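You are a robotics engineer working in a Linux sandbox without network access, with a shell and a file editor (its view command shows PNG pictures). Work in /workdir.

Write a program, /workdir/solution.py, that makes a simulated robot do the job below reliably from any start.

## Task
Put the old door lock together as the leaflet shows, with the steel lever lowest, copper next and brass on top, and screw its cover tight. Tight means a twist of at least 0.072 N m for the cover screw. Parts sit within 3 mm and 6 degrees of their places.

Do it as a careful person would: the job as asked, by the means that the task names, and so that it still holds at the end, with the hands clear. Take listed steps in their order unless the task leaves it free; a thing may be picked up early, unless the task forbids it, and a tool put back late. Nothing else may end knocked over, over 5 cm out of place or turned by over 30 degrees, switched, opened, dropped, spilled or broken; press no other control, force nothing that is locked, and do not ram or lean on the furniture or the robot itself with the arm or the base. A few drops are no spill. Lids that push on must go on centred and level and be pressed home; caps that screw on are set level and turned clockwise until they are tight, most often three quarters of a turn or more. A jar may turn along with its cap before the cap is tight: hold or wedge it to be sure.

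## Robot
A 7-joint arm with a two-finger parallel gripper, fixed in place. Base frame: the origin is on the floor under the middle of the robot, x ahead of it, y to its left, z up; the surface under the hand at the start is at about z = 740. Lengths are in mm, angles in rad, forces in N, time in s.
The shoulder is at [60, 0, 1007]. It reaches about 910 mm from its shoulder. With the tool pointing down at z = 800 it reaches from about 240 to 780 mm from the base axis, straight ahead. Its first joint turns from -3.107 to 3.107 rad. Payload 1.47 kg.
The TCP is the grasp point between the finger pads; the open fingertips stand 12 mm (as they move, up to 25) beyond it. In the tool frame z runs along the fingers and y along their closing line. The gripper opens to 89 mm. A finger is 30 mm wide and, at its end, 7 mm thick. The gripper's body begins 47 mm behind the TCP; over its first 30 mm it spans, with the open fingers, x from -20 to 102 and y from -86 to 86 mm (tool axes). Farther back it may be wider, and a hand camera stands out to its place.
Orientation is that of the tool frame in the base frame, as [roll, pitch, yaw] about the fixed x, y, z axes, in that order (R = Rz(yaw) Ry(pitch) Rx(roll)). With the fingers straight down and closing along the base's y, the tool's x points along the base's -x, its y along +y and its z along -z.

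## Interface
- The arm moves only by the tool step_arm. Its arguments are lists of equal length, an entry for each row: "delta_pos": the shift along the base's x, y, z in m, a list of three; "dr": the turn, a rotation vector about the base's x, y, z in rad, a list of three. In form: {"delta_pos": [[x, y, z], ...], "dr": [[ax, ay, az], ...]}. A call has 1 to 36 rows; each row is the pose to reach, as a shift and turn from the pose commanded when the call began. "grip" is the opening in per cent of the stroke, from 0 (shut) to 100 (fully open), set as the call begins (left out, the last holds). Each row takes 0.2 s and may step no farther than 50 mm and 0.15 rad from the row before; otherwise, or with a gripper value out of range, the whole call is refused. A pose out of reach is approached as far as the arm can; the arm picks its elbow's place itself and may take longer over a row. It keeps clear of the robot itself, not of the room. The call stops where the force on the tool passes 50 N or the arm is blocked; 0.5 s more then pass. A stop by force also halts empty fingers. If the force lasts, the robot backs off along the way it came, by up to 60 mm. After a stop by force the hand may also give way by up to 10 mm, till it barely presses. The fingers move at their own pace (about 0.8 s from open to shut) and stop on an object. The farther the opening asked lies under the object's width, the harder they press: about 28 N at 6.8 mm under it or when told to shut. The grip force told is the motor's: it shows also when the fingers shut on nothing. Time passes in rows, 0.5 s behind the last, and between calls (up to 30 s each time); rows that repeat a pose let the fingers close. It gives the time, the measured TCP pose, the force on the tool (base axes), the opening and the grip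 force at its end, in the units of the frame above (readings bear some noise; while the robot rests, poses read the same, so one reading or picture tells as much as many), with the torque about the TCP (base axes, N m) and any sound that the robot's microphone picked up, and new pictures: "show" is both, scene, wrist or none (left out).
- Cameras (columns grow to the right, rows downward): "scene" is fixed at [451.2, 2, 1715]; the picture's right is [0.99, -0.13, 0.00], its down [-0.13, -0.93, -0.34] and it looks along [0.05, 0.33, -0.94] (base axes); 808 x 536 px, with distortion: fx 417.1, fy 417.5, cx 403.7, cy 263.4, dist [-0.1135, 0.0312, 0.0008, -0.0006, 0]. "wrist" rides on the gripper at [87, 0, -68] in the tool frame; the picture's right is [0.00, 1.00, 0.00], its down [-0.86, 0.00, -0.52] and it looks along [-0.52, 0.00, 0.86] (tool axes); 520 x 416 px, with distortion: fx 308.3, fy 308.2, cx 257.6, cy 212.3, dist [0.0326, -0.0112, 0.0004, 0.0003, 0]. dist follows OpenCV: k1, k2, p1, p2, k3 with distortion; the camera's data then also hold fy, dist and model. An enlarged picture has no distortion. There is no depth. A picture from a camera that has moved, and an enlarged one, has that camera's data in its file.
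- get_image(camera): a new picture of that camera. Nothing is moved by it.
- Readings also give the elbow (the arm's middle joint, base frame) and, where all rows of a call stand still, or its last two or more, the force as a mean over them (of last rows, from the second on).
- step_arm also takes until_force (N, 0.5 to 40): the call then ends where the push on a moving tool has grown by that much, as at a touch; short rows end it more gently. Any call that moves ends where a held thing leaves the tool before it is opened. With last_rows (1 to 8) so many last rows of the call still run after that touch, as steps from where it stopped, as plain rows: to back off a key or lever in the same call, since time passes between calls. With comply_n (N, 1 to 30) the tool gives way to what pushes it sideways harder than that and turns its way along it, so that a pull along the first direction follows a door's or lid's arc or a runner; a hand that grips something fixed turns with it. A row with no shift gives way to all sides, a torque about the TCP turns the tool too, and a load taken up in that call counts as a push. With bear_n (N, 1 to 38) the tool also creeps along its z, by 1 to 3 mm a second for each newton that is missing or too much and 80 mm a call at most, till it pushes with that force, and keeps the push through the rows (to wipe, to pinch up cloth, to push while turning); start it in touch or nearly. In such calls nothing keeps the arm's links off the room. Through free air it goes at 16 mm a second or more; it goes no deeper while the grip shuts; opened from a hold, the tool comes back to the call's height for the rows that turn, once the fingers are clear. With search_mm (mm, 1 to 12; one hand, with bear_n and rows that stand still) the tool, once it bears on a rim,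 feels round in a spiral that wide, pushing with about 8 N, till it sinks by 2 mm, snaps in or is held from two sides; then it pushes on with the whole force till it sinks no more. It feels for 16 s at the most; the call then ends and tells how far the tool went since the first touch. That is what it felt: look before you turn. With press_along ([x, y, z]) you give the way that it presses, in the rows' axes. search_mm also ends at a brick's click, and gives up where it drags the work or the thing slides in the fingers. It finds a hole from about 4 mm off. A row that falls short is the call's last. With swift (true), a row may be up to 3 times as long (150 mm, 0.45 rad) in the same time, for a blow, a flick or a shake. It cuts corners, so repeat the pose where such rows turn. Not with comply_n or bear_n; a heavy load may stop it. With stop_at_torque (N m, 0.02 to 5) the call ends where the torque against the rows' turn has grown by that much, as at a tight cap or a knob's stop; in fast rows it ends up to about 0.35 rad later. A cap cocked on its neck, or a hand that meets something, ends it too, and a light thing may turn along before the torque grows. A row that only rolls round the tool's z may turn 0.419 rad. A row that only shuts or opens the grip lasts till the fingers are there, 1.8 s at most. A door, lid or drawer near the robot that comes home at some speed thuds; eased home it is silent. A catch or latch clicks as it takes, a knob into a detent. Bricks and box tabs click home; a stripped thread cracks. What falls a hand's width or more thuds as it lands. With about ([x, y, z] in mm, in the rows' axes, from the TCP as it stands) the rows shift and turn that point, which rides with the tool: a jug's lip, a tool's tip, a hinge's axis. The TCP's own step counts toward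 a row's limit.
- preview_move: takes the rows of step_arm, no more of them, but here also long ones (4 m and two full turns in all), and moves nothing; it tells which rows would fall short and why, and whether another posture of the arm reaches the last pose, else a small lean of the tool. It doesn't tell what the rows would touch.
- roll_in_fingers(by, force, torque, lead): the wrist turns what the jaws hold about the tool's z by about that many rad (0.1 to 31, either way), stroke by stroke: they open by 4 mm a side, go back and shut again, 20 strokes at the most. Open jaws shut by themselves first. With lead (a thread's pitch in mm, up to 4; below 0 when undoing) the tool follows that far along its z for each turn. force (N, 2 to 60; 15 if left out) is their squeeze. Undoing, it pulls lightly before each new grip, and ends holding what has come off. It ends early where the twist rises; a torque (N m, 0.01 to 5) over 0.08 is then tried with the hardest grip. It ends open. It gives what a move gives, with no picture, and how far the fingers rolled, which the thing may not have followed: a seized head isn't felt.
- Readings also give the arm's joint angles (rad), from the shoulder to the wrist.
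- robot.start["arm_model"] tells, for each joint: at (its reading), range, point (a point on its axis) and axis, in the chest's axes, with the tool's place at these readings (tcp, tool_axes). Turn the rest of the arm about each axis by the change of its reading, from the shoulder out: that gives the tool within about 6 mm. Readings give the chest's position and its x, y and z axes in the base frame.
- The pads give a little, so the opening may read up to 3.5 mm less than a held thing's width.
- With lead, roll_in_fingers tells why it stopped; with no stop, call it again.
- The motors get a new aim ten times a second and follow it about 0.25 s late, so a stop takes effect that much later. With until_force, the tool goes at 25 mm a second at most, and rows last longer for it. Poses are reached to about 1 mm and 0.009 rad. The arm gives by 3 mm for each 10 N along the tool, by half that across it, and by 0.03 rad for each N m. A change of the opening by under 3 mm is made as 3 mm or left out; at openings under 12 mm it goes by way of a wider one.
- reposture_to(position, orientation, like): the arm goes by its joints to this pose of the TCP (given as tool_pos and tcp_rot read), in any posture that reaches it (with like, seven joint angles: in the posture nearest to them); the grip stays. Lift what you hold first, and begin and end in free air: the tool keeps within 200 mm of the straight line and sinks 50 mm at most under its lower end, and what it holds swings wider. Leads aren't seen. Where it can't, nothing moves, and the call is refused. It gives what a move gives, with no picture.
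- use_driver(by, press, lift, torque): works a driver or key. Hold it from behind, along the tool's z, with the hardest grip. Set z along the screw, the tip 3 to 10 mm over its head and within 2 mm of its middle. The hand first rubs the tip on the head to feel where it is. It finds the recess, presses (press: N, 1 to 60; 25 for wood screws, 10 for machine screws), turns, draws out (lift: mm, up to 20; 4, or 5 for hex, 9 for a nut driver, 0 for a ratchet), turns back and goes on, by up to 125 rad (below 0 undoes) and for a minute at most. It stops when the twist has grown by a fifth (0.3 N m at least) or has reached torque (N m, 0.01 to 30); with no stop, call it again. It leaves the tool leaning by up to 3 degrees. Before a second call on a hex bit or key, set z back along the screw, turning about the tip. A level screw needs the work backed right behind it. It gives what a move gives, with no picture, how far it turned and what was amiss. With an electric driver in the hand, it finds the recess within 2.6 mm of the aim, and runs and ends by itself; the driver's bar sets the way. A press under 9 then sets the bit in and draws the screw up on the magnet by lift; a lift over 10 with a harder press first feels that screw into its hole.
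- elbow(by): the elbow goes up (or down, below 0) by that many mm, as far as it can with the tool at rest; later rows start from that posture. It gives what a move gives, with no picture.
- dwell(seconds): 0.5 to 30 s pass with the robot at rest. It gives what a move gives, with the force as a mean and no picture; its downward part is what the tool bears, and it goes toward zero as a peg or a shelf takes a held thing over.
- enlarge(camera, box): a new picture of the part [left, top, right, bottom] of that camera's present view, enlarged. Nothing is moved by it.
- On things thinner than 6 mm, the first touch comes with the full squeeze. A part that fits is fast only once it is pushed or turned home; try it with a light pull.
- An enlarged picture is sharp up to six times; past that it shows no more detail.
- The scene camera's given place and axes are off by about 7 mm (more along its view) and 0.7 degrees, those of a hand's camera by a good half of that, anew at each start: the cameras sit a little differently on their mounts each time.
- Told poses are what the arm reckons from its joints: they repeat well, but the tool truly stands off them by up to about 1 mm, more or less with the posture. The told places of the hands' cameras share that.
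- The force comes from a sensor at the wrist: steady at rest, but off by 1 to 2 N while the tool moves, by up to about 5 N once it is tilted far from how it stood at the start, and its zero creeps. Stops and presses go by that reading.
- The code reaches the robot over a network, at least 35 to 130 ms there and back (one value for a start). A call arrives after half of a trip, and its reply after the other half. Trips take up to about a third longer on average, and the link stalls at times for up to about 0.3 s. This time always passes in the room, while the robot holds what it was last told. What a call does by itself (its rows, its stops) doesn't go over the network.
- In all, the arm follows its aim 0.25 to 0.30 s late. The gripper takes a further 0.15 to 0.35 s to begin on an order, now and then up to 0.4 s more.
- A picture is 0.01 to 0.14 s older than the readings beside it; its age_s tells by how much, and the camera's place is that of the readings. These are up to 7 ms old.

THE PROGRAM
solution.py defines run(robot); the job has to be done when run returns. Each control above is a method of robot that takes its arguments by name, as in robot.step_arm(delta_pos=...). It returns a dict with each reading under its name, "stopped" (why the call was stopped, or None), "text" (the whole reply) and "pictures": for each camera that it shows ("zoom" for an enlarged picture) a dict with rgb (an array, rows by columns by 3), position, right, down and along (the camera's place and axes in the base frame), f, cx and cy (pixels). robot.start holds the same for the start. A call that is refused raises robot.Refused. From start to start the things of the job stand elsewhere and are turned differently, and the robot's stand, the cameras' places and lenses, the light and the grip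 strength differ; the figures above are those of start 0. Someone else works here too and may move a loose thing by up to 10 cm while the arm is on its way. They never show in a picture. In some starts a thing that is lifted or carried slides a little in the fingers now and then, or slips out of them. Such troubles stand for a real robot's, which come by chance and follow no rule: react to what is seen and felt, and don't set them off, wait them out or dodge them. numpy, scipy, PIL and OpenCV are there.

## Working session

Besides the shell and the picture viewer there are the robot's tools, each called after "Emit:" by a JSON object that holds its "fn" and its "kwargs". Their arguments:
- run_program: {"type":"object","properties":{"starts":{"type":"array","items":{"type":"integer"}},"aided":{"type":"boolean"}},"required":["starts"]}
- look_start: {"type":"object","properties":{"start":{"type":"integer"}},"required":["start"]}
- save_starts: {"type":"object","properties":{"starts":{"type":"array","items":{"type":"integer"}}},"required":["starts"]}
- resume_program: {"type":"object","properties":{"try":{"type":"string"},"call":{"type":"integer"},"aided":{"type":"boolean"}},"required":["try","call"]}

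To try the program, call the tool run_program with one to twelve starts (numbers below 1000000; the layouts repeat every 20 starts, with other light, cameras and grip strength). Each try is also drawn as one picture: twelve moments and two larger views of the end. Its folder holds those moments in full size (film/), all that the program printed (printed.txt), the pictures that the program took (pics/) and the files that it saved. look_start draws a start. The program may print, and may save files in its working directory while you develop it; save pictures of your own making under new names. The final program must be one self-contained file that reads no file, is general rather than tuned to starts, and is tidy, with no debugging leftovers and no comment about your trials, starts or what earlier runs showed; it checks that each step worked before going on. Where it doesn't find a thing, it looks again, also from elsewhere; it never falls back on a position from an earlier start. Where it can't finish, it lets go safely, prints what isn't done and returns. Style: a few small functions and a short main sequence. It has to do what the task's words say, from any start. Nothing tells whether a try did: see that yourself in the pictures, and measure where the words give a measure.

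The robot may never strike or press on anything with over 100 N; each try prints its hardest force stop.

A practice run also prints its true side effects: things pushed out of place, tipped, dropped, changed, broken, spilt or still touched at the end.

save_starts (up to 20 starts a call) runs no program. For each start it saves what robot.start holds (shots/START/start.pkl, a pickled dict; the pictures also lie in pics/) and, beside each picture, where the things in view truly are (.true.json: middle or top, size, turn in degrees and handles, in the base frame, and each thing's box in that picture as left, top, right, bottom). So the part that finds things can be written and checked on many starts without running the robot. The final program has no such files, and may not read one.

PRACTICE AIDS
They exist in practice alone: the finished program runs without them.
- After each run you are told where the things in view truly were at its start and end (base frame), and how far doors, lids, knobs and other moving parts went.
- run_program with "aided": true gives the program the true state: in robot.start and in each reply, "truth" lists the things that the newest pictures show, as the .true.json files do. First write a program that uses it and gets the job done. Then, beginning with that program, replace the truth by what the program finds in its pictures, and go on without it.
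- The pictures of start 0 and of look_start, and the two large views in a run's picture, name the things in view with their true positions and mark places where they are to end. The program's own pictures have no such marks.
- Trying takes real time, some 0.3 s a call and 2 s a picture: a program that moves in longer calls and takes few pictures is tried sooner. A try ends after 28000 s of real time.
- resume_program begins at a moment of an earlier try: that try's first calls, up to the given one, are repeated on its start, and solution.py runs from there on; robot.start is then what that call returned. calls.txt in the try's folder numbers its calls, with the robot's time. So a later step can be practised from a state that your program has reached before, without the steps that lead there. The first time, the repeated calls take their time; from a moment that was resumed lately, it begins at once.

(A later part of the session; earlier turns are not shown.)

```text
   lowered -0.28 [-0.55  0.92] t 1155.6 F [-0.3, -1.2, 4.1] M [-0.02, 0.03, 0.02] w 17.9
   STOP stopped in row 4: the held thing left the tool; the commanded pose is now the measured one t 1165.3 F [0.0, -0.1, 1.7] M [0.01, -0.01, 0.0] w 0.0
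Mishap with the screw: stopped in row 4: the held thing left the tool; the commanded pose is now the measured one
== run down 1169.0
      [197] SCREW fit 0.71 at [-36.   9.  15.] moved [-0.04  0.19  0.19] [-0. -0.  0.] 0.2s
   lowered -0.18 [-0.03 -0.16] t 1183.2 F [-0.2, -0.5, 1.5] M [0.01, -0.04, 0.01] w 17.9
   STOP stopped in row 3: the held thing left the tool; the commanded pose is now the measured one t 1192.9 F [0.1, -0.2, 1.7] M [0.07, -0.01, 0.01] w 0.0
Mishap with the screw: stopped in row 3: the held thing left the tool; the commanded pose is now the measured one
Not done: screw, rose, knob, key; the screw could not be handled

start 5: the program ran to its end; ended at 1176 s after 667 calls; force stops 0; side effects: none; picture: runs/015_start5/film.png
truly, at the start (base frame, mm): latch bolt middle [329.0, 655.0, 747.0], turned -57.0 degrees; dead bolt middle [313.0, 557.0, 748.0], turned -47.0 degrees; spindle hub middle [684.0, 340.0, 750.0], turned -48.0 degrees; steel lever middle [219.0, 481.0, 755.0], turned -45.0 degrees; copper lever middle [258.0, 520.0, 755.0], turned -45.0 degrees; brass lever middle [179.0, 441.0, 755.0], turned -45.0 degrees; lock cover middle [544.0, 141.0, 748.0], turned -53.0 degrees; knob rose middle [724.0, 237.0, 744.0], turned -53.0 degrees; door knob middle [668.0, 194.0, 781.0], turned -45.0 degrees; door key middle [612.0, 251.0, 777.0], turned -45.0 degrees; cover screw middle [566.0, 297.0, 766.0], turned -45.0 degrees; cross screwdriver middle [300.0, 294.0, 755.0], turned 130.0 degrees
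truly, at the end (base frame, mm): latch bolt middle [416.0, 432.0, 768.0], turned -45.0 degrees; dead bolt middle [403.0, 381.0, 769.0], turned -45.0 degrees; spindle hub middle [472.0, 376.0, 771.0], turned -45.0 degrees; lock cover middle [428.0, 378.0, 785.0], turned -45.0 degrees; knob rose middle [724.0, 237.0, 744.0], turned -53.0 degrees; door knob middle [668.0, 194.0, 781.0], turned -45.0 degrees; door key middle [612.0, 251.0, 777.0], turned -45.0 degrees; cover screw middle [409.0, 410.0, 775.0], turned 16.0 degrees; cross screwdriver middle [299.0, 294.0, 755.0], turned 130.0 degrees
[ -30. -150.   32.] moved [-0.01 -0.03 -0.04] [-0.02  0.03 -0.1 ] 0.2s
      [248] DRIVER fit 0.62 at [ -30. -150.   32.] moved [-0.42 -0.72  0.07] [-0.13 -0.33 -0.24] 0.2s
   held [ 0.24 -0.76  0.25] [-0.14 -0.33  0.23] t 1114.7 F [-0.7, 0.8, -0.2] M [-0.15, -0.14, 0.0] w 33.6
== sweep 1114.7
      [249] DRIVER fit 0.67 at [-37.  10. 141.] moved [-0.45  0.85 -0.19] [-0.29 -0.53 -0.41] 1.2s
      [250] DRIVER fit 0.67 at [-37.   9. 141.] moved [-0.12 -0.22 -0.01] [0.01 0.31 0.01] 0.2s
      [251] DRIVER fit 0.70 at [-37.   9. 142.] moved [-0.64  0.48 -0.08] [-0.21 -0.2  -0.41] 0.3s
   held [-0.06  0.79  0.12] [-0.25 -0.19  0.39] t 1122.4 F [1.0, 0.3, -0.1] M [-0.07, 0.18, 0.0] w 33.6
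      [252] SCREW fit 0.67 at [-36.   9.  14.] moved [-0.23 -0.2  -0.04] [ 0. -0.  0.] 0.1s
      [253] DRIVER fit 0.69 at [-35.   9. 133.] moved [ 0.39 -0.03 -0.17] [ 0.09 -0.01  0.09] 1.1s
      [254] DRIVER fit 0.69 at [-35.   9. 133.] moved [ 0.    0.01 -0.  ] [0.01 0.01 0.  ] 0.4s
      [255] DRIVER fit 0.70 at [-35.   9. 134.] moved [ 0.42  0.04 -0.06] [ 0.06 -0.31  0.08] 0.5s
   held [-0.17 -0.36  0.17] [ 0.04 -0.31 -0.08] t 1130.5 F [0.9, 0.1, 0.0] M [-0.04, 0.19, 0.0] w 33.6
      [256] SCREW fit 0.65 at [-36.   9.  14.] moved [-0.19 -0.16 -0.03] [ 0. -0.  0.] 0.2s
   lowered -0.66 [0.5  0.12] t 1141.3 F [0.6, 0.5, 0.6] M [-0.01, 0.22, 0.01] w 33.6
   turn 6 tip [ 0.31  0.3  18.12] t 1142.4 F [1.0, -0.1, 4.8] M [-0.13, 0.22, -0.01] w 33.6 [-0.653, -0.478, 1.557, 2.224, 0.213, 0.562, -2.496]
   STOP stopped in row 2: the arm was blocked (arm near the robot's body); the commanded pose is now the measured one t 1143.3 F [0.8, 0.0, 2.6] M [-0.15, 0.15, -0.05] w 33.6
Mishap with the screwdriver: stopped in row 2: the arm was blocked (arm near the robot's body); the commanded pose is now the measured one
== put screwdriver 1143.3
      [257] DRIVER fit 0.61 at [ -30. -150.   12.] moved [ 0.31 -0.26  0.13] [0.35 0.74 0.31] 1.6s
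      [258] DRIVER fit 0.61 at [ -30. -150.   12.] moved [-0.01  0.   -0.01] [0.05 0.01 0.  ] 0.6s
      [259] DRIVER fit 0.60 at [ -30. -150.   12.] moved [ 0.32 -0.26  0.14] [0.23 0.66 0.3 ] 0.5s
   held [-0.06 -0.23 -0.36] [ 0.15  0.66 -0.35] t 1149.9 F [-0.8, 0.8, 0.1] M [-0.18, -0.16, 0.0] w 33.6
      [260] CASE fit 0.45 at [-0.  0.  0.] moved [-0.07  0.35 -0.25] [ 0.08  0.03 -0.02] 1.3s
   lowered 0.91 [ 0.55 -0.89] t 1164.5 F [-1.1, 0.7, 1.0] M [-0.13, -0.16, -0.04] w 33.6
Not done: screw, rose, knob, key; the screwdriver could not be handled

start 6: the program ran to its end; ended at 944 s after 528 calls; force stops 0; side effects: none; picture: runs/015_start6/film.png
truly, at the start (base frame, mm): latch bolt middle [402.0, 619.0, 747.0], turned -51.0 degrees; dead bolt middle [318.0, 559.0, 748.0], turned -32.0 degrees; spindle hub middle [598.0, 365.0, 750.0], turned -29.0 degrees; steel lever middle [219.0, 481.0, 755.0], turned -45.0 degrees; copper lever middle [256.0, 531.0, 755.0], turned -45.0 degrees; lock cover middle [544.0, 149.0, 748.0], turned -52.0 degrees; knob rose middle [674.0, 333.0, 744.0], turned -58.0 degrees; door knob middle [668.0, 194.0, 781.0], turned -45.0 degrees; door key middle [612.0, 251.0, 777.0], turned -45.0 degrees; cover screw middle [566.0, 297.0, 766.0], turned -45.0 degrees; cross screwdriver middle [336.0, 268.0, 755.0], turned 142.0 degrees
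truly, at the end (base frame, mm): latch bolt middle [416.0, 432.0, 768.0], turned -45.0 degrees; dead bolt middle [402.0, 381.0, 769.0], turned -45.0 degrees; spindle hub middle [472.0, 377.0, 771.0], turned -45.0 degrees; lock cover middle [428.0, 378.0, 785.0], turned -45.0 degrees; knob rose middle [674.0, 333.0, 744.0], turned -58.0 degrees; door knob middle [668.0, 194.0, 781.0], turned -45.0 degrees; door key middle [612.0, 251.0, 777.0], turned -45.0 degrees; cover screw middle [409.0, 410.0, 774.0], turned -66.0 degrees; cross screwdriver middle [336.0, 268.0, 755.0], turned 142.0 degrees; leaflet middle [704.0, 531.0, 873.0], turned -49.0 degrees
 in row 6: the held thing left the tool; the commanded pose is now the measured one t 783.7 F [-0.1, -0.8, 1.2] M [0.14, -0.06, -0.04] w 0.0
Mishap with the screw: stopped in row 6: the held thing left the tool; the commanded pose is now the measured one
   STOP stopped in row 3: the held thing left the tool; the commanded pose is now the measured one t 785.8 F [-0.4, -1.0, 0.4] M [0.13, -0.05, -0.04] w 3.9
== run down 785.8
      [155] SCREW fit 0.76 at [-36.   9.  14.] moved [-0.02 -0.02 -0.22] [-0. -0. -0.] 0.2s
   lowered -0.06 [0.1  0.31] t 799.7 F [-0.4, -1.2, 1.1] M [0.13, -0.04, -0.03] w 17.9
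   STOP stopped in row 6: the held thing left the tool; the commanded pose is now the measured one t 841.3 F [0.0, -1.2, 1.3] M [0.17, -0.01, -0.03] w 0.0
Mishap with the screw: stopped in row 6: the held thing left the tool; the commanded pose is now the measured one
== run down 844.5
      [156] SCREW fit 0.75 at [-36.   9.  15.] moved [-0.   -0.12  0.43] [ 0. -0.  0.] 0.2s
   lowered 0.04 [-0.26  1.4 ] t 858.7 F [-0.3, -1.4, 0.9] M [0.17, -0.01, -0.03] w 17.9
   STOP stopped in row 3: the held thing left the tool; the commanded pose is now the measured one t 876.0 F [0.0, -0.6, 0.9] M [0.13, -0.05, -0.04] w 0.0
Mishap with the screw: stopped in row 3: the held thing left the tool; the commanded pose is now the measured one
   STOP stopped in row 3: the held thing left the tool; the commanded pose is now the measured one t 878.1 F [-0.3, -0.9, 0.0] M [0.12, -0.04, -0.04] w 3.9
== run down 878.1
      [157] SCREW fit 0.75 at [-36.   9.  14.] moved [-0.06  0.07 -0.43] [-0. -0.  0.] 0.2s
   lowered -0.16 [ 0.62 -0.03] t 891.2 F [-0.5, -1.2, 1.4] M [0.11, -0.05, -0.04] w 17.9
   STOP stopped in row 3: the held thing left the tool; the commanded pose is now the measured one t 900.0 F [-0.1, -0.9, 3.0] M [0.07, -0.07, -0.03] w 0.0
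Mishap with the screw: stopped in row 3: the held thing left the tool; the commanded pose is now the measured one
== run down 903.1
      [158] SCREW fit 0.76 at [-36.   9.  15.] moved [ 0.04 -0.03  0.54] [-0. -0. -0.] 0.2s
   lowered 0.04 [0.29 0.19] t 916.0 F [-0.2, -0.8, 1.1] M [0.12, -0.02, -0.04] w 17.9
   STOP stopped in row 4: the held thing left the tool; the commanded pose is now the measured one t 933.6 F [-0.3, -0.7, 1.1] M [0.09, -0.01, -0.04] w 0.0
Mishap with the screw: stopped in row 4: the held thing left the tool; the commanded pose is now the measured one
Not done: screw, rose, knob, key; the screw could not be handled

start 7: the program ran to its end; ended at 1274 s after 708 calls; force stops 0; side effects: none; picture: runs/015_start7/film.png
truly, at the start (base frame, mm): latch bolt middle [292.0, 642.0, 747.0], turned -49.0 degrees; dead bolt middle [318.0, 545.0, 748.0], turned -46.0 degrees; spindle hub middle [679.0, 337.0, 750.0], turned -42.0 degrees; steel lever middle [219.0, 481.0, 755.0], turned -45.0 degrees; copper lever middle [258.0, 520.0, 755.0], turned -45.0 degrees; brass lever middle [179.0, 441.0, 755.0], turned -45.0 degrees; lock cover middle [560.0, 147.0, 748.0], turned -45.0 degrees; knob rose middle [734.0, 315.0, 744.0], turned -43.0 degrees; door knob middle [668.0, 194.0, 781.0], turned -45.0 degrees; door key middle [612.0, 251.0, 777.0], turned -45.0 degrees; cover screw middle [566.0, 297.0, 766.0], turned -45.0 degrees; cross screwdriver middle [333.0, 249.0, 755.0], turned 137.0 degrees; leaflet middle [593.0, 615.0, 873.0], turned -40.0 degrees
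truly, at the end (base frame, mm): latch bolt middle [417.0, 431.0, 768.0], turned -45.0 degrees; dead bolt middle [402.0, 382.0, 769.0], turned -45.0 degrees; spindle hub middle [471.0, 377.0, 771.0], turned 135.0 degrees; steel lever middle [416.0, 367.0, 765.0], turned -45.0 degrees; lock cover middle [428.0, 379.0, 785.0], turned -45.0 degrees; knob rose middle [734.0, 315.0, 744.0], turned -43.0 degrees; door knob middle [668.0, 194.0, 781.0], turned -45.0 degrees; door key middle [612.0, 251.0, 777.0], turned -45.0 degrees; cover screw middle [409.0, 410.0, 774.0], turned -69.0 degrees; cross screwdriver middle [334.0, 250.0, 755.0], turned 137.0 degrees
] M [-0.18, -0.09, 0.1] w 41.6
      [258] DRIVER fit 0.75 at [  26. -157.   32.] moved [ 0.91 -0.22  0.28] [-0.76 -0.58 -1.  ] 1.7s
      [259] DRIVER fit 0.71 at [  26. -157.   32.] moved [-0.01 -0.07 -0.06] [-0.06  0.1  -0.15] 0.5s
      [260] DRIVER fit 0.74 at [  25. -157.   31.] moved [ 0.32 -0.21 -0.46] [-0.55 -0.22 -0.95] 0.5s
   held [-0.55 -0.23 -0.02] [-0.55 -0.23  0.95] t 1209.5 F [1.4, 0.2, 0.8] M [-0.23, -0.13, 0.11] w 33.6
== sweep 1209.5
      [261] DRIVER fit 0.61 at [-36.  10. 142.] moved [ 0.2   0.47 -0.08] [-0.2  -0.24 -0.35] 1.9s
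      [262] DRIVER fit 0.61 at [-36.  10. 142.] moved [-0.03 -0.07  0.  ] [ 0.03  0.11 -0.  ] 0.5s
      [263] DRIVER fit 0.61 at [-36.  10. 142.] moved [0.09 0.27 0.05] [-0.17 -0.19 -0.35] 0.6s
   held [-0.27  0.04  0.1 ] [-0.21 -0.2   0.33] t 1218.8 F [0.6, -0.8, -0.8] M [0.09, 0.08, 0.05] w 33.6
      [264] SCREW fit 0.63 at [-37.   9.  14.] moved [-0.65 -0.   -0.05] [ 0. -0.  0.] 0.2s
      [265] DRIVER fit 0.60 at [-36.  10. 133.] moved [ 0.54  0.49 -0.66] [0.1  0.03 0.04] 1.7s
      [266] DRIVER fit 0.61 at [-36.  10. 133.] moved [-0.06 -0.11 -0.01] [0.04 0.19 0.01] 0.4s
      [267] DRIVER fit 0.61 at [-36.   9. 133.] moved [ 0.18 -0.28 -0.15] [0.02 0.15 0.02] 0.4s
   held [ 0.22 -0.29  0.06] [ 0.    0.15 -0.03] t 1228.5 F [1.0, -0.4, -1.0] M [0.03, 0.12, 0.02] w 33.6
      [268] SCREW fit 0.62 at [-37.   9.  14.] moved [-0.62 -0.15 -0.06] [ 0. -0. -0.] 0.1s
   lowered 0.18 [0.12 0.06] t 1240.2 F [0.5, -0.5, -0.8] M [0.07, 0.17, 0.03] w 33.6
   STOP stopped in row 2: the arm was blocked (arm near the robot's body); the commanded pose is now the measured one t 1241.0 F [0.4, -0.6, -0.4] M [0.03, 0.1, 0.03] w 33.6
Mishap with the screwdriver: stopped in row 2: the arm was blocked (arm near the robot's body); the commanded pose is now the measured one
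== put screwdriver 1241.0
      [269] DRIVER fit 0.68 at [  26. -158.   13.] moved [0.07 0.57 0.37] [0.5  0.25 0.38] 1.7s
      [270] DRIVER fit 0.68 at [  26. -158.   13.] moved [ 0. -0.  0.] [ 0.07 -0.01 -0.  ] 0.5s
      [271] DRIVER fit 0.68 at [  26. -158.   13.] moved [-0.    0.56  0.26] [0.34 0.26 0.37] 0.6s
   held [ 0.2   0.57 -0.16] [ 0.15  0.26 -0.48] t 1247.6 F [1.7, 0.4, 0.6] M [-0.21, -0.1, 0.15] w 33.6
      [272] CASE fit 0.43 at [0. 1. 1.] moved [0.24 0.73 0.14] [ 0.08  0.06 -0.06] 1.5s
   lowered -0.65 [-0.83  0.18] t 1263.0 F [1.8, -0.3, 1.8] M [-0.19, -0.1, 0.11] w 33.2
Not done: screw, rose, knob, key; the screwdriver could not be handled

start 8: the program ran to its end; ended at 1123 s after 642 calls; force stops 0; side effects: none; picture: runs/015_start8/film.png
truly, at the start (base frame, mm): latch bolt middle [363.0, 683.0, 747.0], turned -13.0 degrees; dead bolt middle [284.0, 578.0, 748.0], turned -48.0 degrees; spindle hub middle [557.0, 452.0, 750.0], turned -31.0 degrees; steel lever middle [229.0, 476.0, 755.0], turned -48.0 degrees; copper lever middle [258.0, 520.0, 755.0], turned -45.0 degrees; brass lever middle [179.0, 441.0, 755.0], turned -45.0 degrees; lock cover middle [528.0, 150.0, 748.0], turned -52.0 degrees; knob rose middle [700.0, 274.0, 744.0], turned -32.0 degrees; door knob middle [668.0, 194.0, 781.0], turned -45.0 degrees; door key middle [612.0, 251.0, 777.0], turned -45.0 degrees; cover screw middle [566.0, 297.0, 766.0], turned -45.0 degrees; cross screwdriver middle [304.0, 317.0, 755.0], turned 118.0 degrees
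truly, at the end (base frame, mm): latch bolt middle [417.0, 432.0, 768.0], turned -45.0 degrees; dead bolt middle [402.0, 382.0, 769.0], turned -45.0 degrees; lock cover middle [428.0, 378.0, 785.0], turned -45.0 degrees; knob rose middle [472.0, 377.0, 785.0], turned -80.0 degrees; door knob middle [472.0, 377.0, 801.0], turned -45.0 degrees; door key middle [401.0, 345.0, 794.0], turned -45.0 degrees; cover screw middle [409.0, 410.0, 774.0], turned -79.0 degrees; cross screwdriver middle [303.0, 316.0, 755.0], turned 117.0 degrees; leaflet middle [710.0, 550.0, 873.0], turned -54.0 degrees
.21 -0.45] [0.24 0.2  0.24] 0.7s
      [219] KNOB fit 0.50 at [300.  39.  60.] moved [ 0.04 -0.04 -0.04] [-0.05  0.08  0.05] 0.2s
      [220] KNOB fit 0.49 at [300.  40.  61.] moved [ 0.14 -0.03 -0.26] [0.29 0.13 0.1 ] 0.2s
   held [-0.03  0.14  0.26] [ 0.13  0.29 -0.1 ] t 1051.9 F [0.0, 0.8, -0.6] M [-0.13, -0.02, -0.03] w 50.0
== put knob 1051.9
      [221] KNOB fit 0.46 at [33. 30. 75.] moved [0.3  0.12 0.02] [ 0.11 -0.07  0.23] 1.0s
      [222] KNOB fit 0.46 at [33. 30. 75.] moved [ 0.   -0.08 -0.06] [-0.13  0.    0.12] 0.4s
      [223] KNOB fit 0.46 at [33. 30. 75.] moved [ 0.31  0.07 -0.04] [ 0.09 -0.05  0.18] 0.4s
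   held [0.07 0.31 0.04] [-0.05  0.09 -0.18] t 1057.5 F [0.0, 0.8, -0.6] M [-0.12, -0.01, -0.02] w 50.0
      [224] COVER fit 0.46 at [ 0.  0. 24.] moved [-0.16 -0.29 -0.24] [ 0.  0. -0.] 0.5s
   lowered 0.40 [0.23 0.2 ] t 1073.4 F [-0.4, 0.8, 1.2] M [-0.16, -0.06, -0.02] w 50.0
   check
      [225] KNOB fit 0.57 at [32. 30. 41.] moved [0.09 0.29 0.59] [ 0.02 -0.15  0.07] 0.3s
== pick key 1077.1
   plan (0, 0, 48) lean [ 0. -0.  0.] roll 113 clash [0, 0]
      [226] KEY fit 0.79 at [221.  40.  16.] moved [-1.66 -0.19  0.04] [-0.    0.   -0.09] 0.4s
      [227] KEY fit 0.80 at [221.  40.  16.] moved [-0.2   0.01  0.01] [-0.   -0.   -0.03] 0.1s
   lowered 0.29 [0.25 0.11] t 1092.6 F [-0.3, 1.2, 0.9] M [-0.19, -0.06, -0.03] w 12.4
      [228] KEY fit 0.65 at [221.  40.  56.] moved [ 0.11  0.41 -0.36] [-0.09 -1.27  0.01] 0.5s
      [229] KEY fit 0.66 at [221.  40.  56.] moved [-0.01  0.03 -0.  ] [-0.09 -0.04 -0.  ] 0.2s
      [230] KEY fit 0.63 at [221.  40.  56.] moved [0.04 0.39 0.02] [0.01 0.04 0.  ] 0.3s
   held [-0.04  0.39 -0.02] [-0.01  0.04 -0.  ] t 1096.6 F [-0.1, 1.1, 0.5] M [-0.17, -0.02, -0.03] w 4.1
== put key 1096.6
      [231] KEY fit 0.43 at [  5. -42.  60.] moved [-0.11  0.06  0.22] [-0.08  3.25  0.03] 0.6s
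      [232] KEY fit 0.43 at [  5. -42.  60.] moved [ 0.02  0.01 -0.  ] [-0.03  0.09  0.01] 0.3s
      [233] KEY fit 0.46 at [  5. -42.  59.] moved [-0.11  0.04 -0.02] [-0.11 -0.06  0.01] 0.4s
   held [0.11 0.04 0.02] [ 0.11 -0.06 -0.01] t 1101.3 F [-0.1, 1.3, 0.7] M [-0.21, -0.04, -0.03] w 4.1
      [234] COVER fit 0.58 at [ 0. -0. 23.] moved [-0.24 -0.66 -0.58] [ 0.01 -0.05  0.06] 0.4s
   lowered 0.26 [0.93 0.11] t 1114.8 F [-0.4, 1.0, 1.3] M [-0.2, -0.03, -0.02] w 4.1
   check
      [235] KEY fit 0.74 at [  5. -43.  33.] moved [ 0.22 -0.4   0.05] [-0.05 -0.04 -0.24] 0.3s
The lock is put together; its screw held 0.21 N m.

start 9: the program ran to its end; ended at 1267 s after 697 calls; force stops 0; side effects: none; picture: runs/015_start9/film.png
truly, at the start (base frame, mm): latch bolt middle [387.0, 653.0, 747.0], turned -53.0 degrees; dead bolt middle [275.0, 628.0, 748.0], turned -47.0 degrees; spindle hub middle [671.0, 331.0, 750.0], turned -60.0 degrees; steel lever middle [219.0, 481.0, 755.0], turned -45.0 degrees; copper lever middle [258.0, 520.0, 755.0], turned -45.0 degrees; brass lever middle [187.0, 435.0, 755.0], turned -48.0 degrees; lock cover middle [539.0, 135.0, 748.0], turned -65.0 degrees; knob rose middle [759.0, 316.0, 744.0], turned -71.0 degrees; door knob middle [668.0, 194.0, 781.0], turned -45.0 degrees; door key middle [612.0, 251.0, 777.0], turned -45.0 degrees; cover screw middle [566.0, 297.0, 766.0], turned -45.0 degrees
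truly, at the end (base frame, mm): latch bolt middle [417.0, 432.0, 768.0], turned -45.0 degrees; dead bolt middle [402.0, 381.0, 769.0], turned -45.0 degrees; lock cover middle [428.0, 378.0, 785.0], turned -44.0 degrees; knob rose middle [472.0, 377.0, 785.0], turned -78.0 degrees; door knob middle [472.0, 377.0, 801.0], turned -45.0 degrees; door key middle [401.0, 346.0, 794.0], turned -45.0 degrees; cover screw middle [409.0, 410.0, 774.0], turned -99.0 degrees; cross screwdriver middle [336.0, 292.0, 755.0], turned 127.0 degrees; leaflet middle [652.0, 575.0, 873.0], turned -45.0 degrees
 -0.34 -0.36] [0.03 0.07 0.02] 0.9s
      [245] KNOB fit 0.52 at [300.  40.  60.] moved [-0.    0.04  0.03] [0.08 0.01 0.  ] 0.3s
      [246] KNOB fit 0.51 at [300.  40.  60.] moved [ 0.2  -0.15 -0.18] [0.15 0.06 0.  ] 0.3s
   held [-0.15  0.2   0.18] [ 0.06  0.15 -0.  ] t 1195.8 F [0.3, -0.3, -2.4] M [0.02, 0.06, 0.0] w 50.0
== put knob 1195.8
      [247] KNOB fit 0.44 at [32. 30. 74.] moved [-0.06 -0.61 -0.37] [-0.97  0.04  0.02] 1.0s
      [248] KNOB fit 0.45 at [32. 31. 75.] moved [-0.02  0.51  0.19] [0.78 0.03 0.03] 0.4s
      [249] KNOB fit 0.46 at [32. 31. 75.] moved [-0.1   0.02 -0.05] [-0.14  0.06  0.03] 0.4s
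   held [ 0.02 -0.1   0.05] [ 0.06 -0.14 -0.03] t 1202.0 F [0.4, 0.1, -2.5] M [-0.02, 0.07, 0.0] w 50.0
      [250] COVER fit 0.51 at [ 0.  0. 24.] moved [0.03 0.39 0.08] [-0.04  0.   -0.26] 0.4s
   lowered 0.03 [0.18 0.  ] t 1217.8 F [-0.2, 0.0, -0.5] M [-0.01, 0.01, -0.01] w 50.0
   check
      [251] KNOB fit 0.57 at [32. 31. 41.] moved [0.26 0.31 0.56] [ 0.09 -0.07 -0.26] 0.2s
== pick key 1221.5
   plan (0, 0, 48) lean [ 0. -0.  0.] roll 113 clash [0, 0]
      [252] KEY fit 0.79 at [221.  40.  16.] moved [-1.2   0.81  0.06] [-0.    0.01 -0.02] 0.3s
      [253] KEY fit 0.80 at [221.  40.  16.] moved [-0.16 -0.01  0.06] [-0.    0.01  0.04] 0.1s
   lowered 0.03 [-0.03 -0.17] t 1236.9 F [0.7, 0.1, -0.8] M [-0.04, 0.12, 0.0] w 13.6
      [254] KEY fit 0.66 at [221.  42.  57.] moved [ 0.38  0.46 -0.11] [ 0.09  2.9  -0.01] 0.4s
      [255] KEY fit 0.71 at [221.  42.  57.] moved [-0.04  0.2  -0.05] [-0.53  0.02 -0.31] 0.2s
      [256] KEY fit 0.67 at [221.  42.  57.] moved [ 0.15  0.58 -0.02] [-0.24 -0.15 -0.  ] 0.2s
   held [-0.15  0.58  0.02] [ 0.24 -0.15  0.  ] t 1241.2 F [0.4, -0.1, -1.3] M [0.0, 0.07, -0.01] w 4.1
== put key 1241.2
      [257] KEY fit 0.58 at [  5. -43.  59.] moved [ 0.72 -0.06 -0.63] [-0.15  4.19 -0.38] 0.6s
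      [258] KEY fit 0.52 at [  5. -43.  59.] moved [ 0.03 -0.07 -0.04] [ 0.19  0.06 -0.04] 0.3s
      [259] KEY fit 0.60 at [  4. -43.  59.] moved [ 0.05 -0.03 -0.04] [-0.13  0.1  -0.24] 0.3s
   held [-0.05 -0.03  0.04] [0.13 0.1  0.25] t 1245.6 F [0.1, -0.2, -0.9] M [0.02, 0.03, 0.0] w 4.1
      [260] COVER fit 0.65 at [ 0. -0. 24.] moved [ 0.17 -0.06  0.08] [ 0.05 -0.01 -0.04] 0.4s
   lowered -0.41 [0.36 0.76] t 1259.0 F [0.2, -0.2, -0.6] M [-0.01, 0.05, 0.0] w 4.1
   check
      [261] KEY fit 0.73 at [  4. -41.  33.] moved [-0.33  0.77 -0.27] [-0.04 -0.11 -0.16] 0.4s
The lock is put together; its screw held 0.22 N m.

start 10: the program ran to its end; ended at 1518 s after 883 calls; force stops 1, the hardest at 50 N; side effects: none; picture: runs/015_start10/film.png
truly, at the start (base frame, mm): latch bolt middle [394.0, 559.0, 747.0], turned -37.0 degrees; dead bolt middle [269.0, 612.0, 748.0], turned -50.0 degrees; spindle hub middle [636.0, 335.0, 750.0], turned -23.0 degrees; steel lever middle [219.0, 481.0, 755.0], turned -45.0 degrees; copper lever middle [258.0, 520.0, 755.0], turned -45.0 degrees; brass lever middle [175.0, 451.0, 755.0], turned -48.0 degrees; lock cover middle [548.0, 143.0, 748.0], turned -60.0 degrees; knob rose middle [680.0, 291.0, 744.0], turned -22.0 degrees; door knob middle [668.0, 194.0, 781.0], turned -45.0 degrees; door key middle [612.0, 251.0, 777.0], turned -45.0 degrees; cover screw middle [566.0, 297.0, 766.0], turned -45.0 degrees; cross screwdriver middle [350.0, 266.0, 755.0], turned 123.0 degrees
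truly, at the end (base frame, mm): latch bolt middle [417.0, 431.0, 768.0], turned -45.0 degrees; dead bolt middle [403.0, 381.0, 769.0], turned -45.0 degrees; lock cover middle [428.0, 379.0, 785.0], turned -45.0 degrees; knob rose middle [471.0, 378.0, 785.0], turned -22.0 degrees; door knob middle [472.0, 377.0, 801.0], turned -45.0 degrees; door key middle [400.0, 348.0, 795.0], turned -46.0 degrees; cover screw middle [409.0, 410.0, 774.0], turned -92.0 degrees; cross screwdriver middle [350.0, 265.0, 755.0], turned 124.0 degrees; leaflet middle [566.0, 638.0, 873.0], turned -36.0 degrees
1] 0.9s
      [293] KNOB fit 0.57 at [300.  42.  60.] moved [-0.04 -0.01 -0.  ] [-0.04  0.04 -0.05] 0.3s
      [294] KNOB fit 0.55 at [300.  42.  60.] moved [-0.25  0.31 -0.56] [ 0.14 -0.2   0.15] 0.3s
   held [ 0.31 -0.25  0.56] [-0.2   0.14 -0.15] t 1449.1 F [-0.5, 0.4, -2.4] M [-0.05, -0.06, 0.02] w 49.9
== put knob 1449.1
      [295] KNOB fit 0.49 at [32. 30. 75.] moved [-0.08 -0.18  0.13] [-0.14 -0.08  0.22] 0.8s
      [296] KNOB fit 0.49 at [32. 30. 75.] moved [-0.06 -0.01 -0.  ] [-0.01  0.1  -0.16] 0.4s
      [297] KNOB fit 0.49 at [32. 30. 75.] moved [-0.09 -0.26  0.05] [-0.2  -0.09  0.13] 0.4s
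   held [-0.26 -0.09 -0.05] [-0.09 -0.2  -0.13] t 1455.2 F [-0.4, 0.4, -2.2] M [-0.05, -0.05, 0.03] w 49.9
      [298] COVER fit 0.58 at [-0.  1. 24.] moved [-0.09 -0.19 -0.1 ] [-0.01 -0.02  0.05] 0.4s
   lowered -0.07 [-0.17  0.41] t 1470.0 F [-0.5, 0.6, -0.6] M [-0.1, -0.04, 0.03] w 49.9
   check
      [299] KNOB fit 0.59 at [32. 31. 41.] moved [0.58 0.4  0.47] [ 0.09 -0.02  0.14] 0.4s
== pick key 1473.7
   plan (0, 0, 48) lean [ 0. -0.  0.] roll 112 clash [0, 0]
      [300] KEY fit 0.76 at [220.  42.  16.] moved [-1.89  0.17  0.04] [ 0.    0.01 -0.05] 0.4s
      [301] KEY fit 0.80 at [221.  42.  16.] moved [0.25 0.08 0.13] [-0.    0.02 -0.09] 0.2s
   lowered 0.32 [0.51 0.43] t 1488.6 F [-0.8, 0.5, -0.8] M [-0.06, -0.12, 0.03] w 13.3
      [302] KEY fit 0.72 at [221.  41.  56.] moved [ 0.06 -0.32 -0.19] [ 0.01 -0.27 -0.02] 0.6s
      [303] KEY fit 0.72 at [221.  41.  56.] moved [ 0.   -0.02 -0.  ] [ 0.05 -0.01 -0.01] 0.2s
      [304] KEY fit 0.71 at [221.  41.  56.] moved [-0.04 -0.31 -0.03] [-0.02 -0.08 -0.01] 0.2s
   held [ 0.04 -0.31  0.03] [ 0.02 -0.08  0.01] t 1492.6 F [-0.7, 0.4, -0.9] M [-0.04, -0.1, 0.02] w 3.9
== put key 1492.6
      [305] KEY fit 0.54 at [  3. -41.  60.] moved [-0.95 -0.08  0.76] [-0.06  3.05 -0.03] 0.7s
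      [306] KEY fit 0.54 at [  3. -41.  60.] moved [ 0.   -0.    0.01] [-0.01  0.07 -0.01] 0.3s
      [307] KEY fit 0.56 at [  4. -41.  60.] moved [-0.52 -0.05 -0.08] [ 0.04  0.12 -0.01] 0.3s
   held [ 0.52 -0.05  0.08] [-0.04  0.12  0.  ] t 1497.0 F [-0.6, 0.6, -0.6] M [-0.08, -0.08, 0.03] w 3.9
      [308] COVER fit 0.70 at [ 0.  0. 24.] moved [ 0.31 -0.37 -0.22] [ 0.04 -0.02  0.04] 0.4s
   lowered 0.03 [-0.7   0.67] t 1509.9 F [-0.6, 0.2, -0.2] M [-0.04, -0.08, 0.02] w 3.9
   check
      [309] KEY fit 0.72 at [  3. -41.  33.] moved [-1.07  0.52 -0.59] [-0.15 -0.47 -0.94] 0.4s
The lock is put together; its screw held 0.25 N m.

start 11: the program ran to its end; ended at 1207 s after 688 calls; force stops 0; side effects: none; picture: runs/015_start11/film.png
truly, at the start (base frame, mm): latch bolt middle [430.0, 572.0, 747.0], turned -36.0 degrees; dead bolt middle [308.0, 570.0, 748.0], turned -39.0 degrees; spindle hub middle [647.0, 306.0, 750.0], turned -52.0 degrees; steel lever middle [219.0, 481.0, 755.0], turned -45.0 degrees; copper lever middle [258.0, 520.0, 755.0], turned -45.0 degrees; brass lever middle [179.0, 441.0, 755.0], turned -45.0 degrees; lock cover middle [541.0, 153.0, 748.0], turned -45.0 degrees; knob rose middle [742.0, 300.0, 744.0], turned -43.0 degrees; door knob middle [668.0, 194.0, 781.0], turned -45.0 degrees; door key middle [612.0, 251.0, 777.0], turned -45.0 degrees; cover screw middle [566.0, 297.0, 766.0], turned -45.0 degrees; cross screwdriver middle [272.0, 285.0, 755.0], turned 134.0 degrees; leaflet middle [620.0, 598.0, 873.0], turned -49.0 degrees
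truly, at the end (base frame, mm): latch bolt middle [417.0, 432.0, 768.0], turned -45.0 degrees; dead bolt middle [402.0, 381.0, 769.0], turned -45.0 degrees; spindle hub middle [472.0, 377.0, 771.0], turned -45.0 degrees; lock cover middle [428.0, 378.0, 785.0], turned -45.0 degrees; knob rose middle [742.0, 300.0, 744.0], turned -43.0 degrees; door knob middle [668.0, 194.0, 781.0], turned -45.0 degrees; door key middle [612.0, 251.0, 777.0], turned -45.0 degrees; cover screw middle [409.0, 410.0, 775.0], turned 16.0 degrees; cross screwdriver middle [272.0, 285.0, 755.0], turned 134.0 degrees
-44. -175.   31.] moved [-0.01 -0.04 -0.01] [-0.04  0.08 -0.1 ] 0.5s
      [269] DRIVER fit 0.74 at [ -44. -175.   31.] moved [ 0.14 -0.22 -0.4 ] [-0.33 -0.31 -0.57] 0.4s
   held [-0.42 -0.21  0.1 ] [-0.33 -0.31  0.57] t 1144.1 F [0.8, -0.5, -0.7] M [-0.03, 0.01, 0.06] w 33.6
== sweep 1144.1
      [270] DRIVER fit 0.64 at [-36.   9. 141.] moved [-0.64 -0.39 -0.39] [-0.15 -0.04 -0.27] 1.7s
      [271] DRIVER fit 0.64 at [-36.   9. 141.] moved [ 0.01 -0.    0.  ] [ 0.02 -0.   -0.01] 0.5s
      [272] DRIVER fit 0.64 at [-36.   9. 141.] moved [-0.6  -0.31 -0.4 ] [-0.13  0.01 -0.27] 0.5s
   held [0.69 0.38 0.07] [-0.17  0.01  0.25] t 1152.8 F [0.6, -0.5, -0.8] M [0.06, 0.08, 0.06] w 33.6
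      [273] SCREW fit 0.60 at [-36.   9.  14.] moved [-0.28 -0.54 -0.11] [ 0. -0. -0.] 0.2s
      [274] DRIVER fit 0.62 at [-36.   9. 134.] moved [ 0.26  0.47 -0.32] [0.18 0.06 0.16] 1.5s
      [275] DRIVER fit 0.63 at [-36.   9. 134.] moved [-0.02 -0.02 -0.01] [0.03 0.04 0.01] 0.2s
      [276] DRIVER fit 0.63 at [-36.   9. 134.] moved [ 0.08  0.07 -0.  ] [ 0.11 -0.04  0.14] 0.2s
   held [-0.09 -0.04  0.05] [ 0.06 -0.04 -0.16] t 1162.0 F [0.6, -0.5, -0.6] M [0.05, 0.1, 0.07] w 33.6
      [277] SCREW fit 0.61 at [-36.   9.  14.] moved [-0.25 -0.54 -0.11] [ 0. -0.  0.] 0.1s
   lowered -0.63 [ 0.57 -0.78] t 1172.7 F [0.8, -0.4, -0.8] M [0.04, 0.13, 0.07] w 33.6
   turn 6 tip [-0.1  -0.06 18.77] t 1173.8 F [-0.5, -2.3, 8.4] M [-0.19, 0.13, 0.06] w 33.6 [-0.634, -0.466, 1.545, 2.236, 0.183, 0.546, -2.478]
   STOP stopped in row 2: the arm was blocked (arm near the robot's body); the commanded pose is now the measured one t 1174.6 F [0.9, -0.5, -0.6] M [0.06, 0.12, 0.07] w 33.6
Mishap with the screwdriver: stopped in row 2: the arm was blocked (arm near the robot's body); the commanded pose is now the measured one
== put screwdriver 1174.6
      [278] DRIVER fit 0.71 at [ -43. -177.   12.] moved [ 0.38 -0.65  0.31] [0.36 0.74 0.37] 1.7s
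      [279] DRIVER fit 0.71 at [ -43. -177.   12.] moved [-0.02  0.    0.03] [0.05 0.07 0.01] 0.6s
      [280] DRIVER fit 0.71 at [ -43. -177.   12.] moved [ 0.31 -0.64  0.2 ] [0.24 0.69 0.37] 0.6s
   held [ 0.01 -0.64 -0.38] [ 0.2   0.69 -0.4 ] t 1181.2 F [0.9, -0.5, -0.7] M [-0.03, 0.01, 0.06] w 33.6
      [281] CASE fit 0.53 at [-1.  0.  1.] moved [-0.84  0.44  0.  ] [ 0.08 -0.01  0.11] 1.2s
   lowered -0.59 [-0.3  -0.56] t 1195.9 F [0.8, -0.3, 0.5] M [-0.02, 0.02, 0.07] w 33.3
Not done: screw, rose, knob, key; the screwdriver could not be handled

start 12: the program ran to its end; ended at 1324 s after 744 calls; force stops 0; side effects: none; picture: runs/015_start12/film.png
truly, at the start (base frame, mm): latch bolt middle [419.0, 564.0, 747.0], turned -67.0 degrees; dead bolt middle [289.0, 588.0, 748.0], turned -49.0 degrees; spindle hub middle [679.0, 397.0, 750.0], turned -53.0 degrees; steel lever middle [220.0, 499.0, 753.0], turned -46.0 degrees; copper lever middle [258.0, 520.0, 755.0], turned -45.0 degrees; brass lever middle [179.0, 441.0, 755.0], turned -45.0 degrees; lock cover middle [495.0, 156.0, 748.0], turned -45.0 degrees; knob rose middle [753.0, 304.0, 744.0], turned -52.0 degrees; door knob middle [668.0, 194.0, 781.0], turned -45.0 degrees; door key middle [612.0, 251.0, 777.0], turned -45.0 degrees; cover screw middle [566.0, 297.0, 766.0], turned -45.0 degrees
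truly, at the end (base frame, mm): latch bolt middle [417.0, 432.0, 768.0], turned -45.0 degrees; dead bolt middle [402.0, 381.0, 769.0], turned -45.0 degrees; lock cover middle [428.0, 378.0, 785.0], turned -45.0 degrees; knob rose middle [472.0, 376.0, 785.0], turned 75.0 degrees; door knob middle [471.0, 377.0, 801.0], turned -47.0 degrees; door key middle [400.0, 347.0, 795.0], turned -45.0 degrees; cover screw middle [409.0, 410.0, 774.0], turned -92.0 degrees; cross screwdriver middle [301.0, 278.0, 755.0], turned 128.0 degrees; leaflet middle [561.0, 665.0, 873.0], turned -50.0 degrees
.09  0.54 -0.02] 0.9s
      [224] KNOB fit 0.50 at [301.  40.  60.] moved [ 0.12 -0.01 -0.01] [-0.02  0.29  0.01] 0.3s
      [225] KNOB fit 0.47 at [301.  40.  60.] moved [ 0.73 -0.1  -0.25] [0.13 0.44 0.05] 0.3s
   held [-0.11  0.73  0.25] [ 0.44  0.13 -0.05] t 1253.2 F [-0.7, 0.4, -1.3] M [-0.07, -0.08, -0.01] w 50.0
== put knob 1253.2
      [226] KNOB fit 0.46 at [32. 31. 74.] moved [-0.65  0.39 -0.41] [0.79 2.01 0.34] 0.9s
      [227] KNOB fit 0.50 at [32. 30. 74.] moved [-0.   -0.25 -0.12] [-0.32  0.13  0.18] 0.3s
      [228] KNOB fit 0.40 at [33. 31. 75.] moved [-0.16  1.05 -0.05] [ 1.47  0.73 -0.11] 0.4s
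   held [ 1.05 -0.16  0.05] [0.73 1.47 0.13] t 1259.3 F [-0.8, 0.6, -1.5] M [-0.1, -0.12, 0.0] w 50.0
      [229] COVER fit 0.56 at [ 0.  0. 24.] moved [-0.01 -0.05  0.02] [-0.01 -0.01 -0.1 ] 0.5s
   lowered 1.02 [0.46 0.22] t 1275.3 F [0.6, -1.6, 0.1] M [-0.23, -0.26, 0.01] w 50.0
   check
      [230] KNOB fit 0.59 at [32. 30. 41.] moved [-0.86 -0.    0.51] [ 0.48 -0.06  0.03] 0.4s
== pick key 1279.7
   plan (0, 0, 48) lean [ 0. -0.  0.] roll 113 clash [0, 0]
      [231] KEY fit 0.71 at [221.  41.  16.] moved [-2.3 -0.   0. ] [ 0.    0.01 -0.1 ] 0.4s
      [232] KEY fit 0.73 at [221.  40.  17.] moved [ 0.2  -0.01  0.08] [ 0.    0.01 -0.01] 0.2s
   lowered 0.05 [0.12 0.28] t 1295.2 F [-0.9, 0.4, 0.0] M [-0.07, -0.13, 0.01] w 12.7
      [233] KEY fit 0.61 at [222.  40.  57.] moved [ 0.34 -0.03 -0.1 ] [0.23 2.01 0.2 ] 0.6s
      [234] KEY fit 0.61 at [222.  40.  57.] moved [ 0.03 -0.01 -0.01] [ 0.05  0.08 -0.01] 0.2s
      [235] KEY fit 0.62 at [222.  40.  57.] moved [ 0.27 -0.03  0.06] [ 0.21 -0.14  0.08] 0.2s
   held [-0.27 -0.02 -0.06] [-0.21 -0.13 -0.09] t 1299.4 F [-1.2, 0.6, -0.3] M [-0.09, -0.17, 0.01] w 4.1
== put key 1299.4
      [236] KEY fit 0.55 at [  4. -42.  59.] moved [-0.   -0.06  0.02] [ 0.11  2.82 -0.01] 0.7s
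      [237] KEY fit 0.55 at [  4. -42.  59.] moved [ 0.01 -0.01 -0.01] [ 0.03  0.05 -0.  ] 0.3s
      [238] KEY fit 0.51 at [  3. -42.  59.] moved [-0.09 -0.06  0.02] [ 0.08  0.06 -0.  ] 0.3s
   held [ 0.09 -0.06 -0.02] [-0.08  0.06  0.  ] t 1304.0 F [-1.0, 0.5, -0.2] M [-0.07, -0.14, 0.0] w 4.1
      [239] COVER fit 0.56 at [ 0.  0. 24.] moved [-0.09 -0.16  0.02] [ 0.05 -0.01  0.03] 0.5s
   lowered 0.14 [-0.7   0.61] t 1316.7 F [-1.3, 0.4, 0.6] M [-0.09, -0.13, -0.01] w 4.1
   check
      [240] KEY fit 0.68 at [  3. -42.  33.] moved [-1.23  0.22 -0.62] [ 0.21 -0.12 -0.16] 0.2s
The lock is put together; its screw held 0.26 N m.

start 13: the program ran to its end; ended at 1179 s after 654 calls; force stops 0; side effects: none; picture: runs/015_start13/film.png
truly, at the start (base frame, mm): latch bolt middle [416.0, 553.0, 747.0], turned -44.0 degrees; dead bolt middle [325.0, 542.0, 748.0], turned -55.0 degrees; spindle hub middle [590.0, 383.0, 750.0], turned -60.0 degrees; steel lever middle [214.0, 489.0, 755.0], turned -45.0 degrees; copper lever middle [268.0, 516.0, 755.0], turned -44.0 degrees; brass lever middle [179.0, 441.0, 755.0], turned -45.0 degrees; lock cover middle [496.0, 147.0, 748.0], turned -59.0 degrees; knob rose middle [751.0, 295.0, 744.0], turned -46.0 degrees; door knob middle [668.0, 194.0, 781.0], turned -45.0 degrees; door key middle [612.0, 251.0, 777.0], turned -45.0 degrees; cover screw middle [566.0, 297.0, 766.0], turned -45.0 degrees; cross screwdriver middle [312.0, 318.0, 755.0], turned 134.0 degrees
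truly, at the end (base frame, mm): latch bolt middle [416.0, 432.0, 768.0], turned -45.0 degrees; dead bolt middle [402.0, 381.0, 769.0], turned -45.0 degrees; lock cover middle [428.0, 378.0, 785.0], turned -45.0 degrees; knob rose middle [472.0, 376.0, 785.0], turned -30.0 degrees; door knob middle [472.0, 377.0, 801.0], turned -46.0 degrees; door key middle [400.0, 345.0, 795.0], turned -46.0 degrees; cover screw middle [409.0, 410.0, 774.0], turned -96.0 degrees; cross screwdriver middle [313.0, 315.0, 753.0], turned 137.0 degrees; leaflet middle [592.0, 630.0, 873.0], turned -41.0 degrees
 -0.12 -0.84] [0.13 0.16 0.11] 0.9s
      [240] KNOB fit 0.53 at [300.  39.  60.] moved [0.02 0.01 0.01] [-0.    0.04  0.01] 0.3s
      [241] KNOB fit 0.51 at [300.  40.  60.] moved [ 0.07  0.19 -0.53] [0.25 0.13 0.06] 0.3s
   held [0.19 0.07 0.53] [ 0.13  0.25 -0.06] t 1108.7 F [0.5, -0.7, -1.8] M [0.09, 0.11, 0.0] w 50.2
== put knob 1108.7
      [242] KNOB fit 0.49 at [33. 30. 75.] moved [0.26 0.02 0.12] [ 0.21 -0.    0.31] 1.0s
      [243] KNOB fit 0.50 at [33. 30. 75.] moved [ 0.   -0.    0.01] [-0.05  0.    0.  ] 0.4s
      [244] KNOB fit 0.49 at [33. 30. 75.] moved [ 0.25 -0.04  0.07] [0.16 0.01 0.1 ] 0.4s
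   held [-0.04  0.25 -0.07] [ 0.01  0.16 -0.1 ] t 1114.9 F [0.5, -0.8, -2.0] M [0.1, 0.11, 0.01] w 50.2
      [245] COVER fit 0.62 at [ 0. -0. 24.] moved [-0.04 -0.03 -0.07] [ 0.04 -0.03  0.09] 0.2s
   lowered 0.35 [-0.02 -0.13] t 1130.3 F [1.0, -1.0, -0.5] M [0.05, 0.17, 0.01] w 50.2
   check
      [246] KNOB fit 0.60 at [32. 30. 41.] moved [-0.49  0.19  0.53] [ 0.28 -0.15 -0.05] 0.3s
== pick key 1133.8
   plan (0, 0, 48) lean [ 0. -0.  0.] roll 113 clash [0, 0]
      [247] KEY fit 0.77 at [221.  40.  16.] moved [-1.75  0.45  0.05] [-0.    0.02  0.  ] 0.3s
      [248] KEY fit 0.80 at [221.  40.  16.] moved [-0.05 -0.23  0.09] [ 0.    0.01 -0.  ] 0.1s
   lowered 0.11 [ 0.18 -0.08] t 1149.1 F [0.6, -0.7, -0.3] M [0.09, 0.12, 0.03] w 13.5
      [249] KEY fit 0.66 at [221.  39.  57.] moved [-0.13 -0.26  0.31] [ 0.31 -0.32  0.01] 0.6s
      [250] KEY fit 0.69 at [221.  39.  57.] moved [ 0.02 -0.05  0.01] [ 0.15 -0.05  0.  ] 0.2s
      [251] KEY fit 0.66 at [221.  39.  56.] moved [ 0.1  -0.23  0.03] [ 0.2  -0.07  0.  ] 0.2s
   held [-0.1  -0.23 -0.03] [-0.2  -0.07 -0.  ] t 1153.0 F [0.6, -0.6, -0.8] M [0.07, 0.11, 0.02] w 4.0
== put key 1153.0
      [252] KEY fit 0.55 at [  3. -42.  60.] moved [-1.13 -0.26  0.97] [ 0.11  4.2  -0.01] 0.5s
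      [253] KEY fit 0.57 at [  3. -42.  60.] moved [ 0.03 -0.22 -0.01] [0.63 0.03 0.45] 0.3s
      [254] KEY fit 0.56 at [  3. -42.  59.] moved [-0.68 -0.49 -0.1 ] [0.72 0.23 0.4 ] 0.3s
   held [ 0.68 -0.49  0.1 ] [-0.72  0.23 -0.4 ] t 1157.7 F [0.6, -0.8, -0.6] M [0.11, 0.13, 0.02] w 4.0
      [255] COVER fit 0.67 at [ 0. -0. 24.] moved [-0.16 -0.12  0.12] [ 0.06 -0.02 -0.  ] 0.4s
   lowered 0.85 [-0.25  0.01] t 1170.8 F [0.8, -0.9, -0.1] M [0.12, 0.09, 0.02] w 4.0
   check
      [256] KEY fit 0.79 at [  4. -42.  34.] moved [ 0.2  -0.04  0.33] [-0.15  0.17 -0.04] 0.2s
The lock is put together; its screw held 0.19 N m.
```

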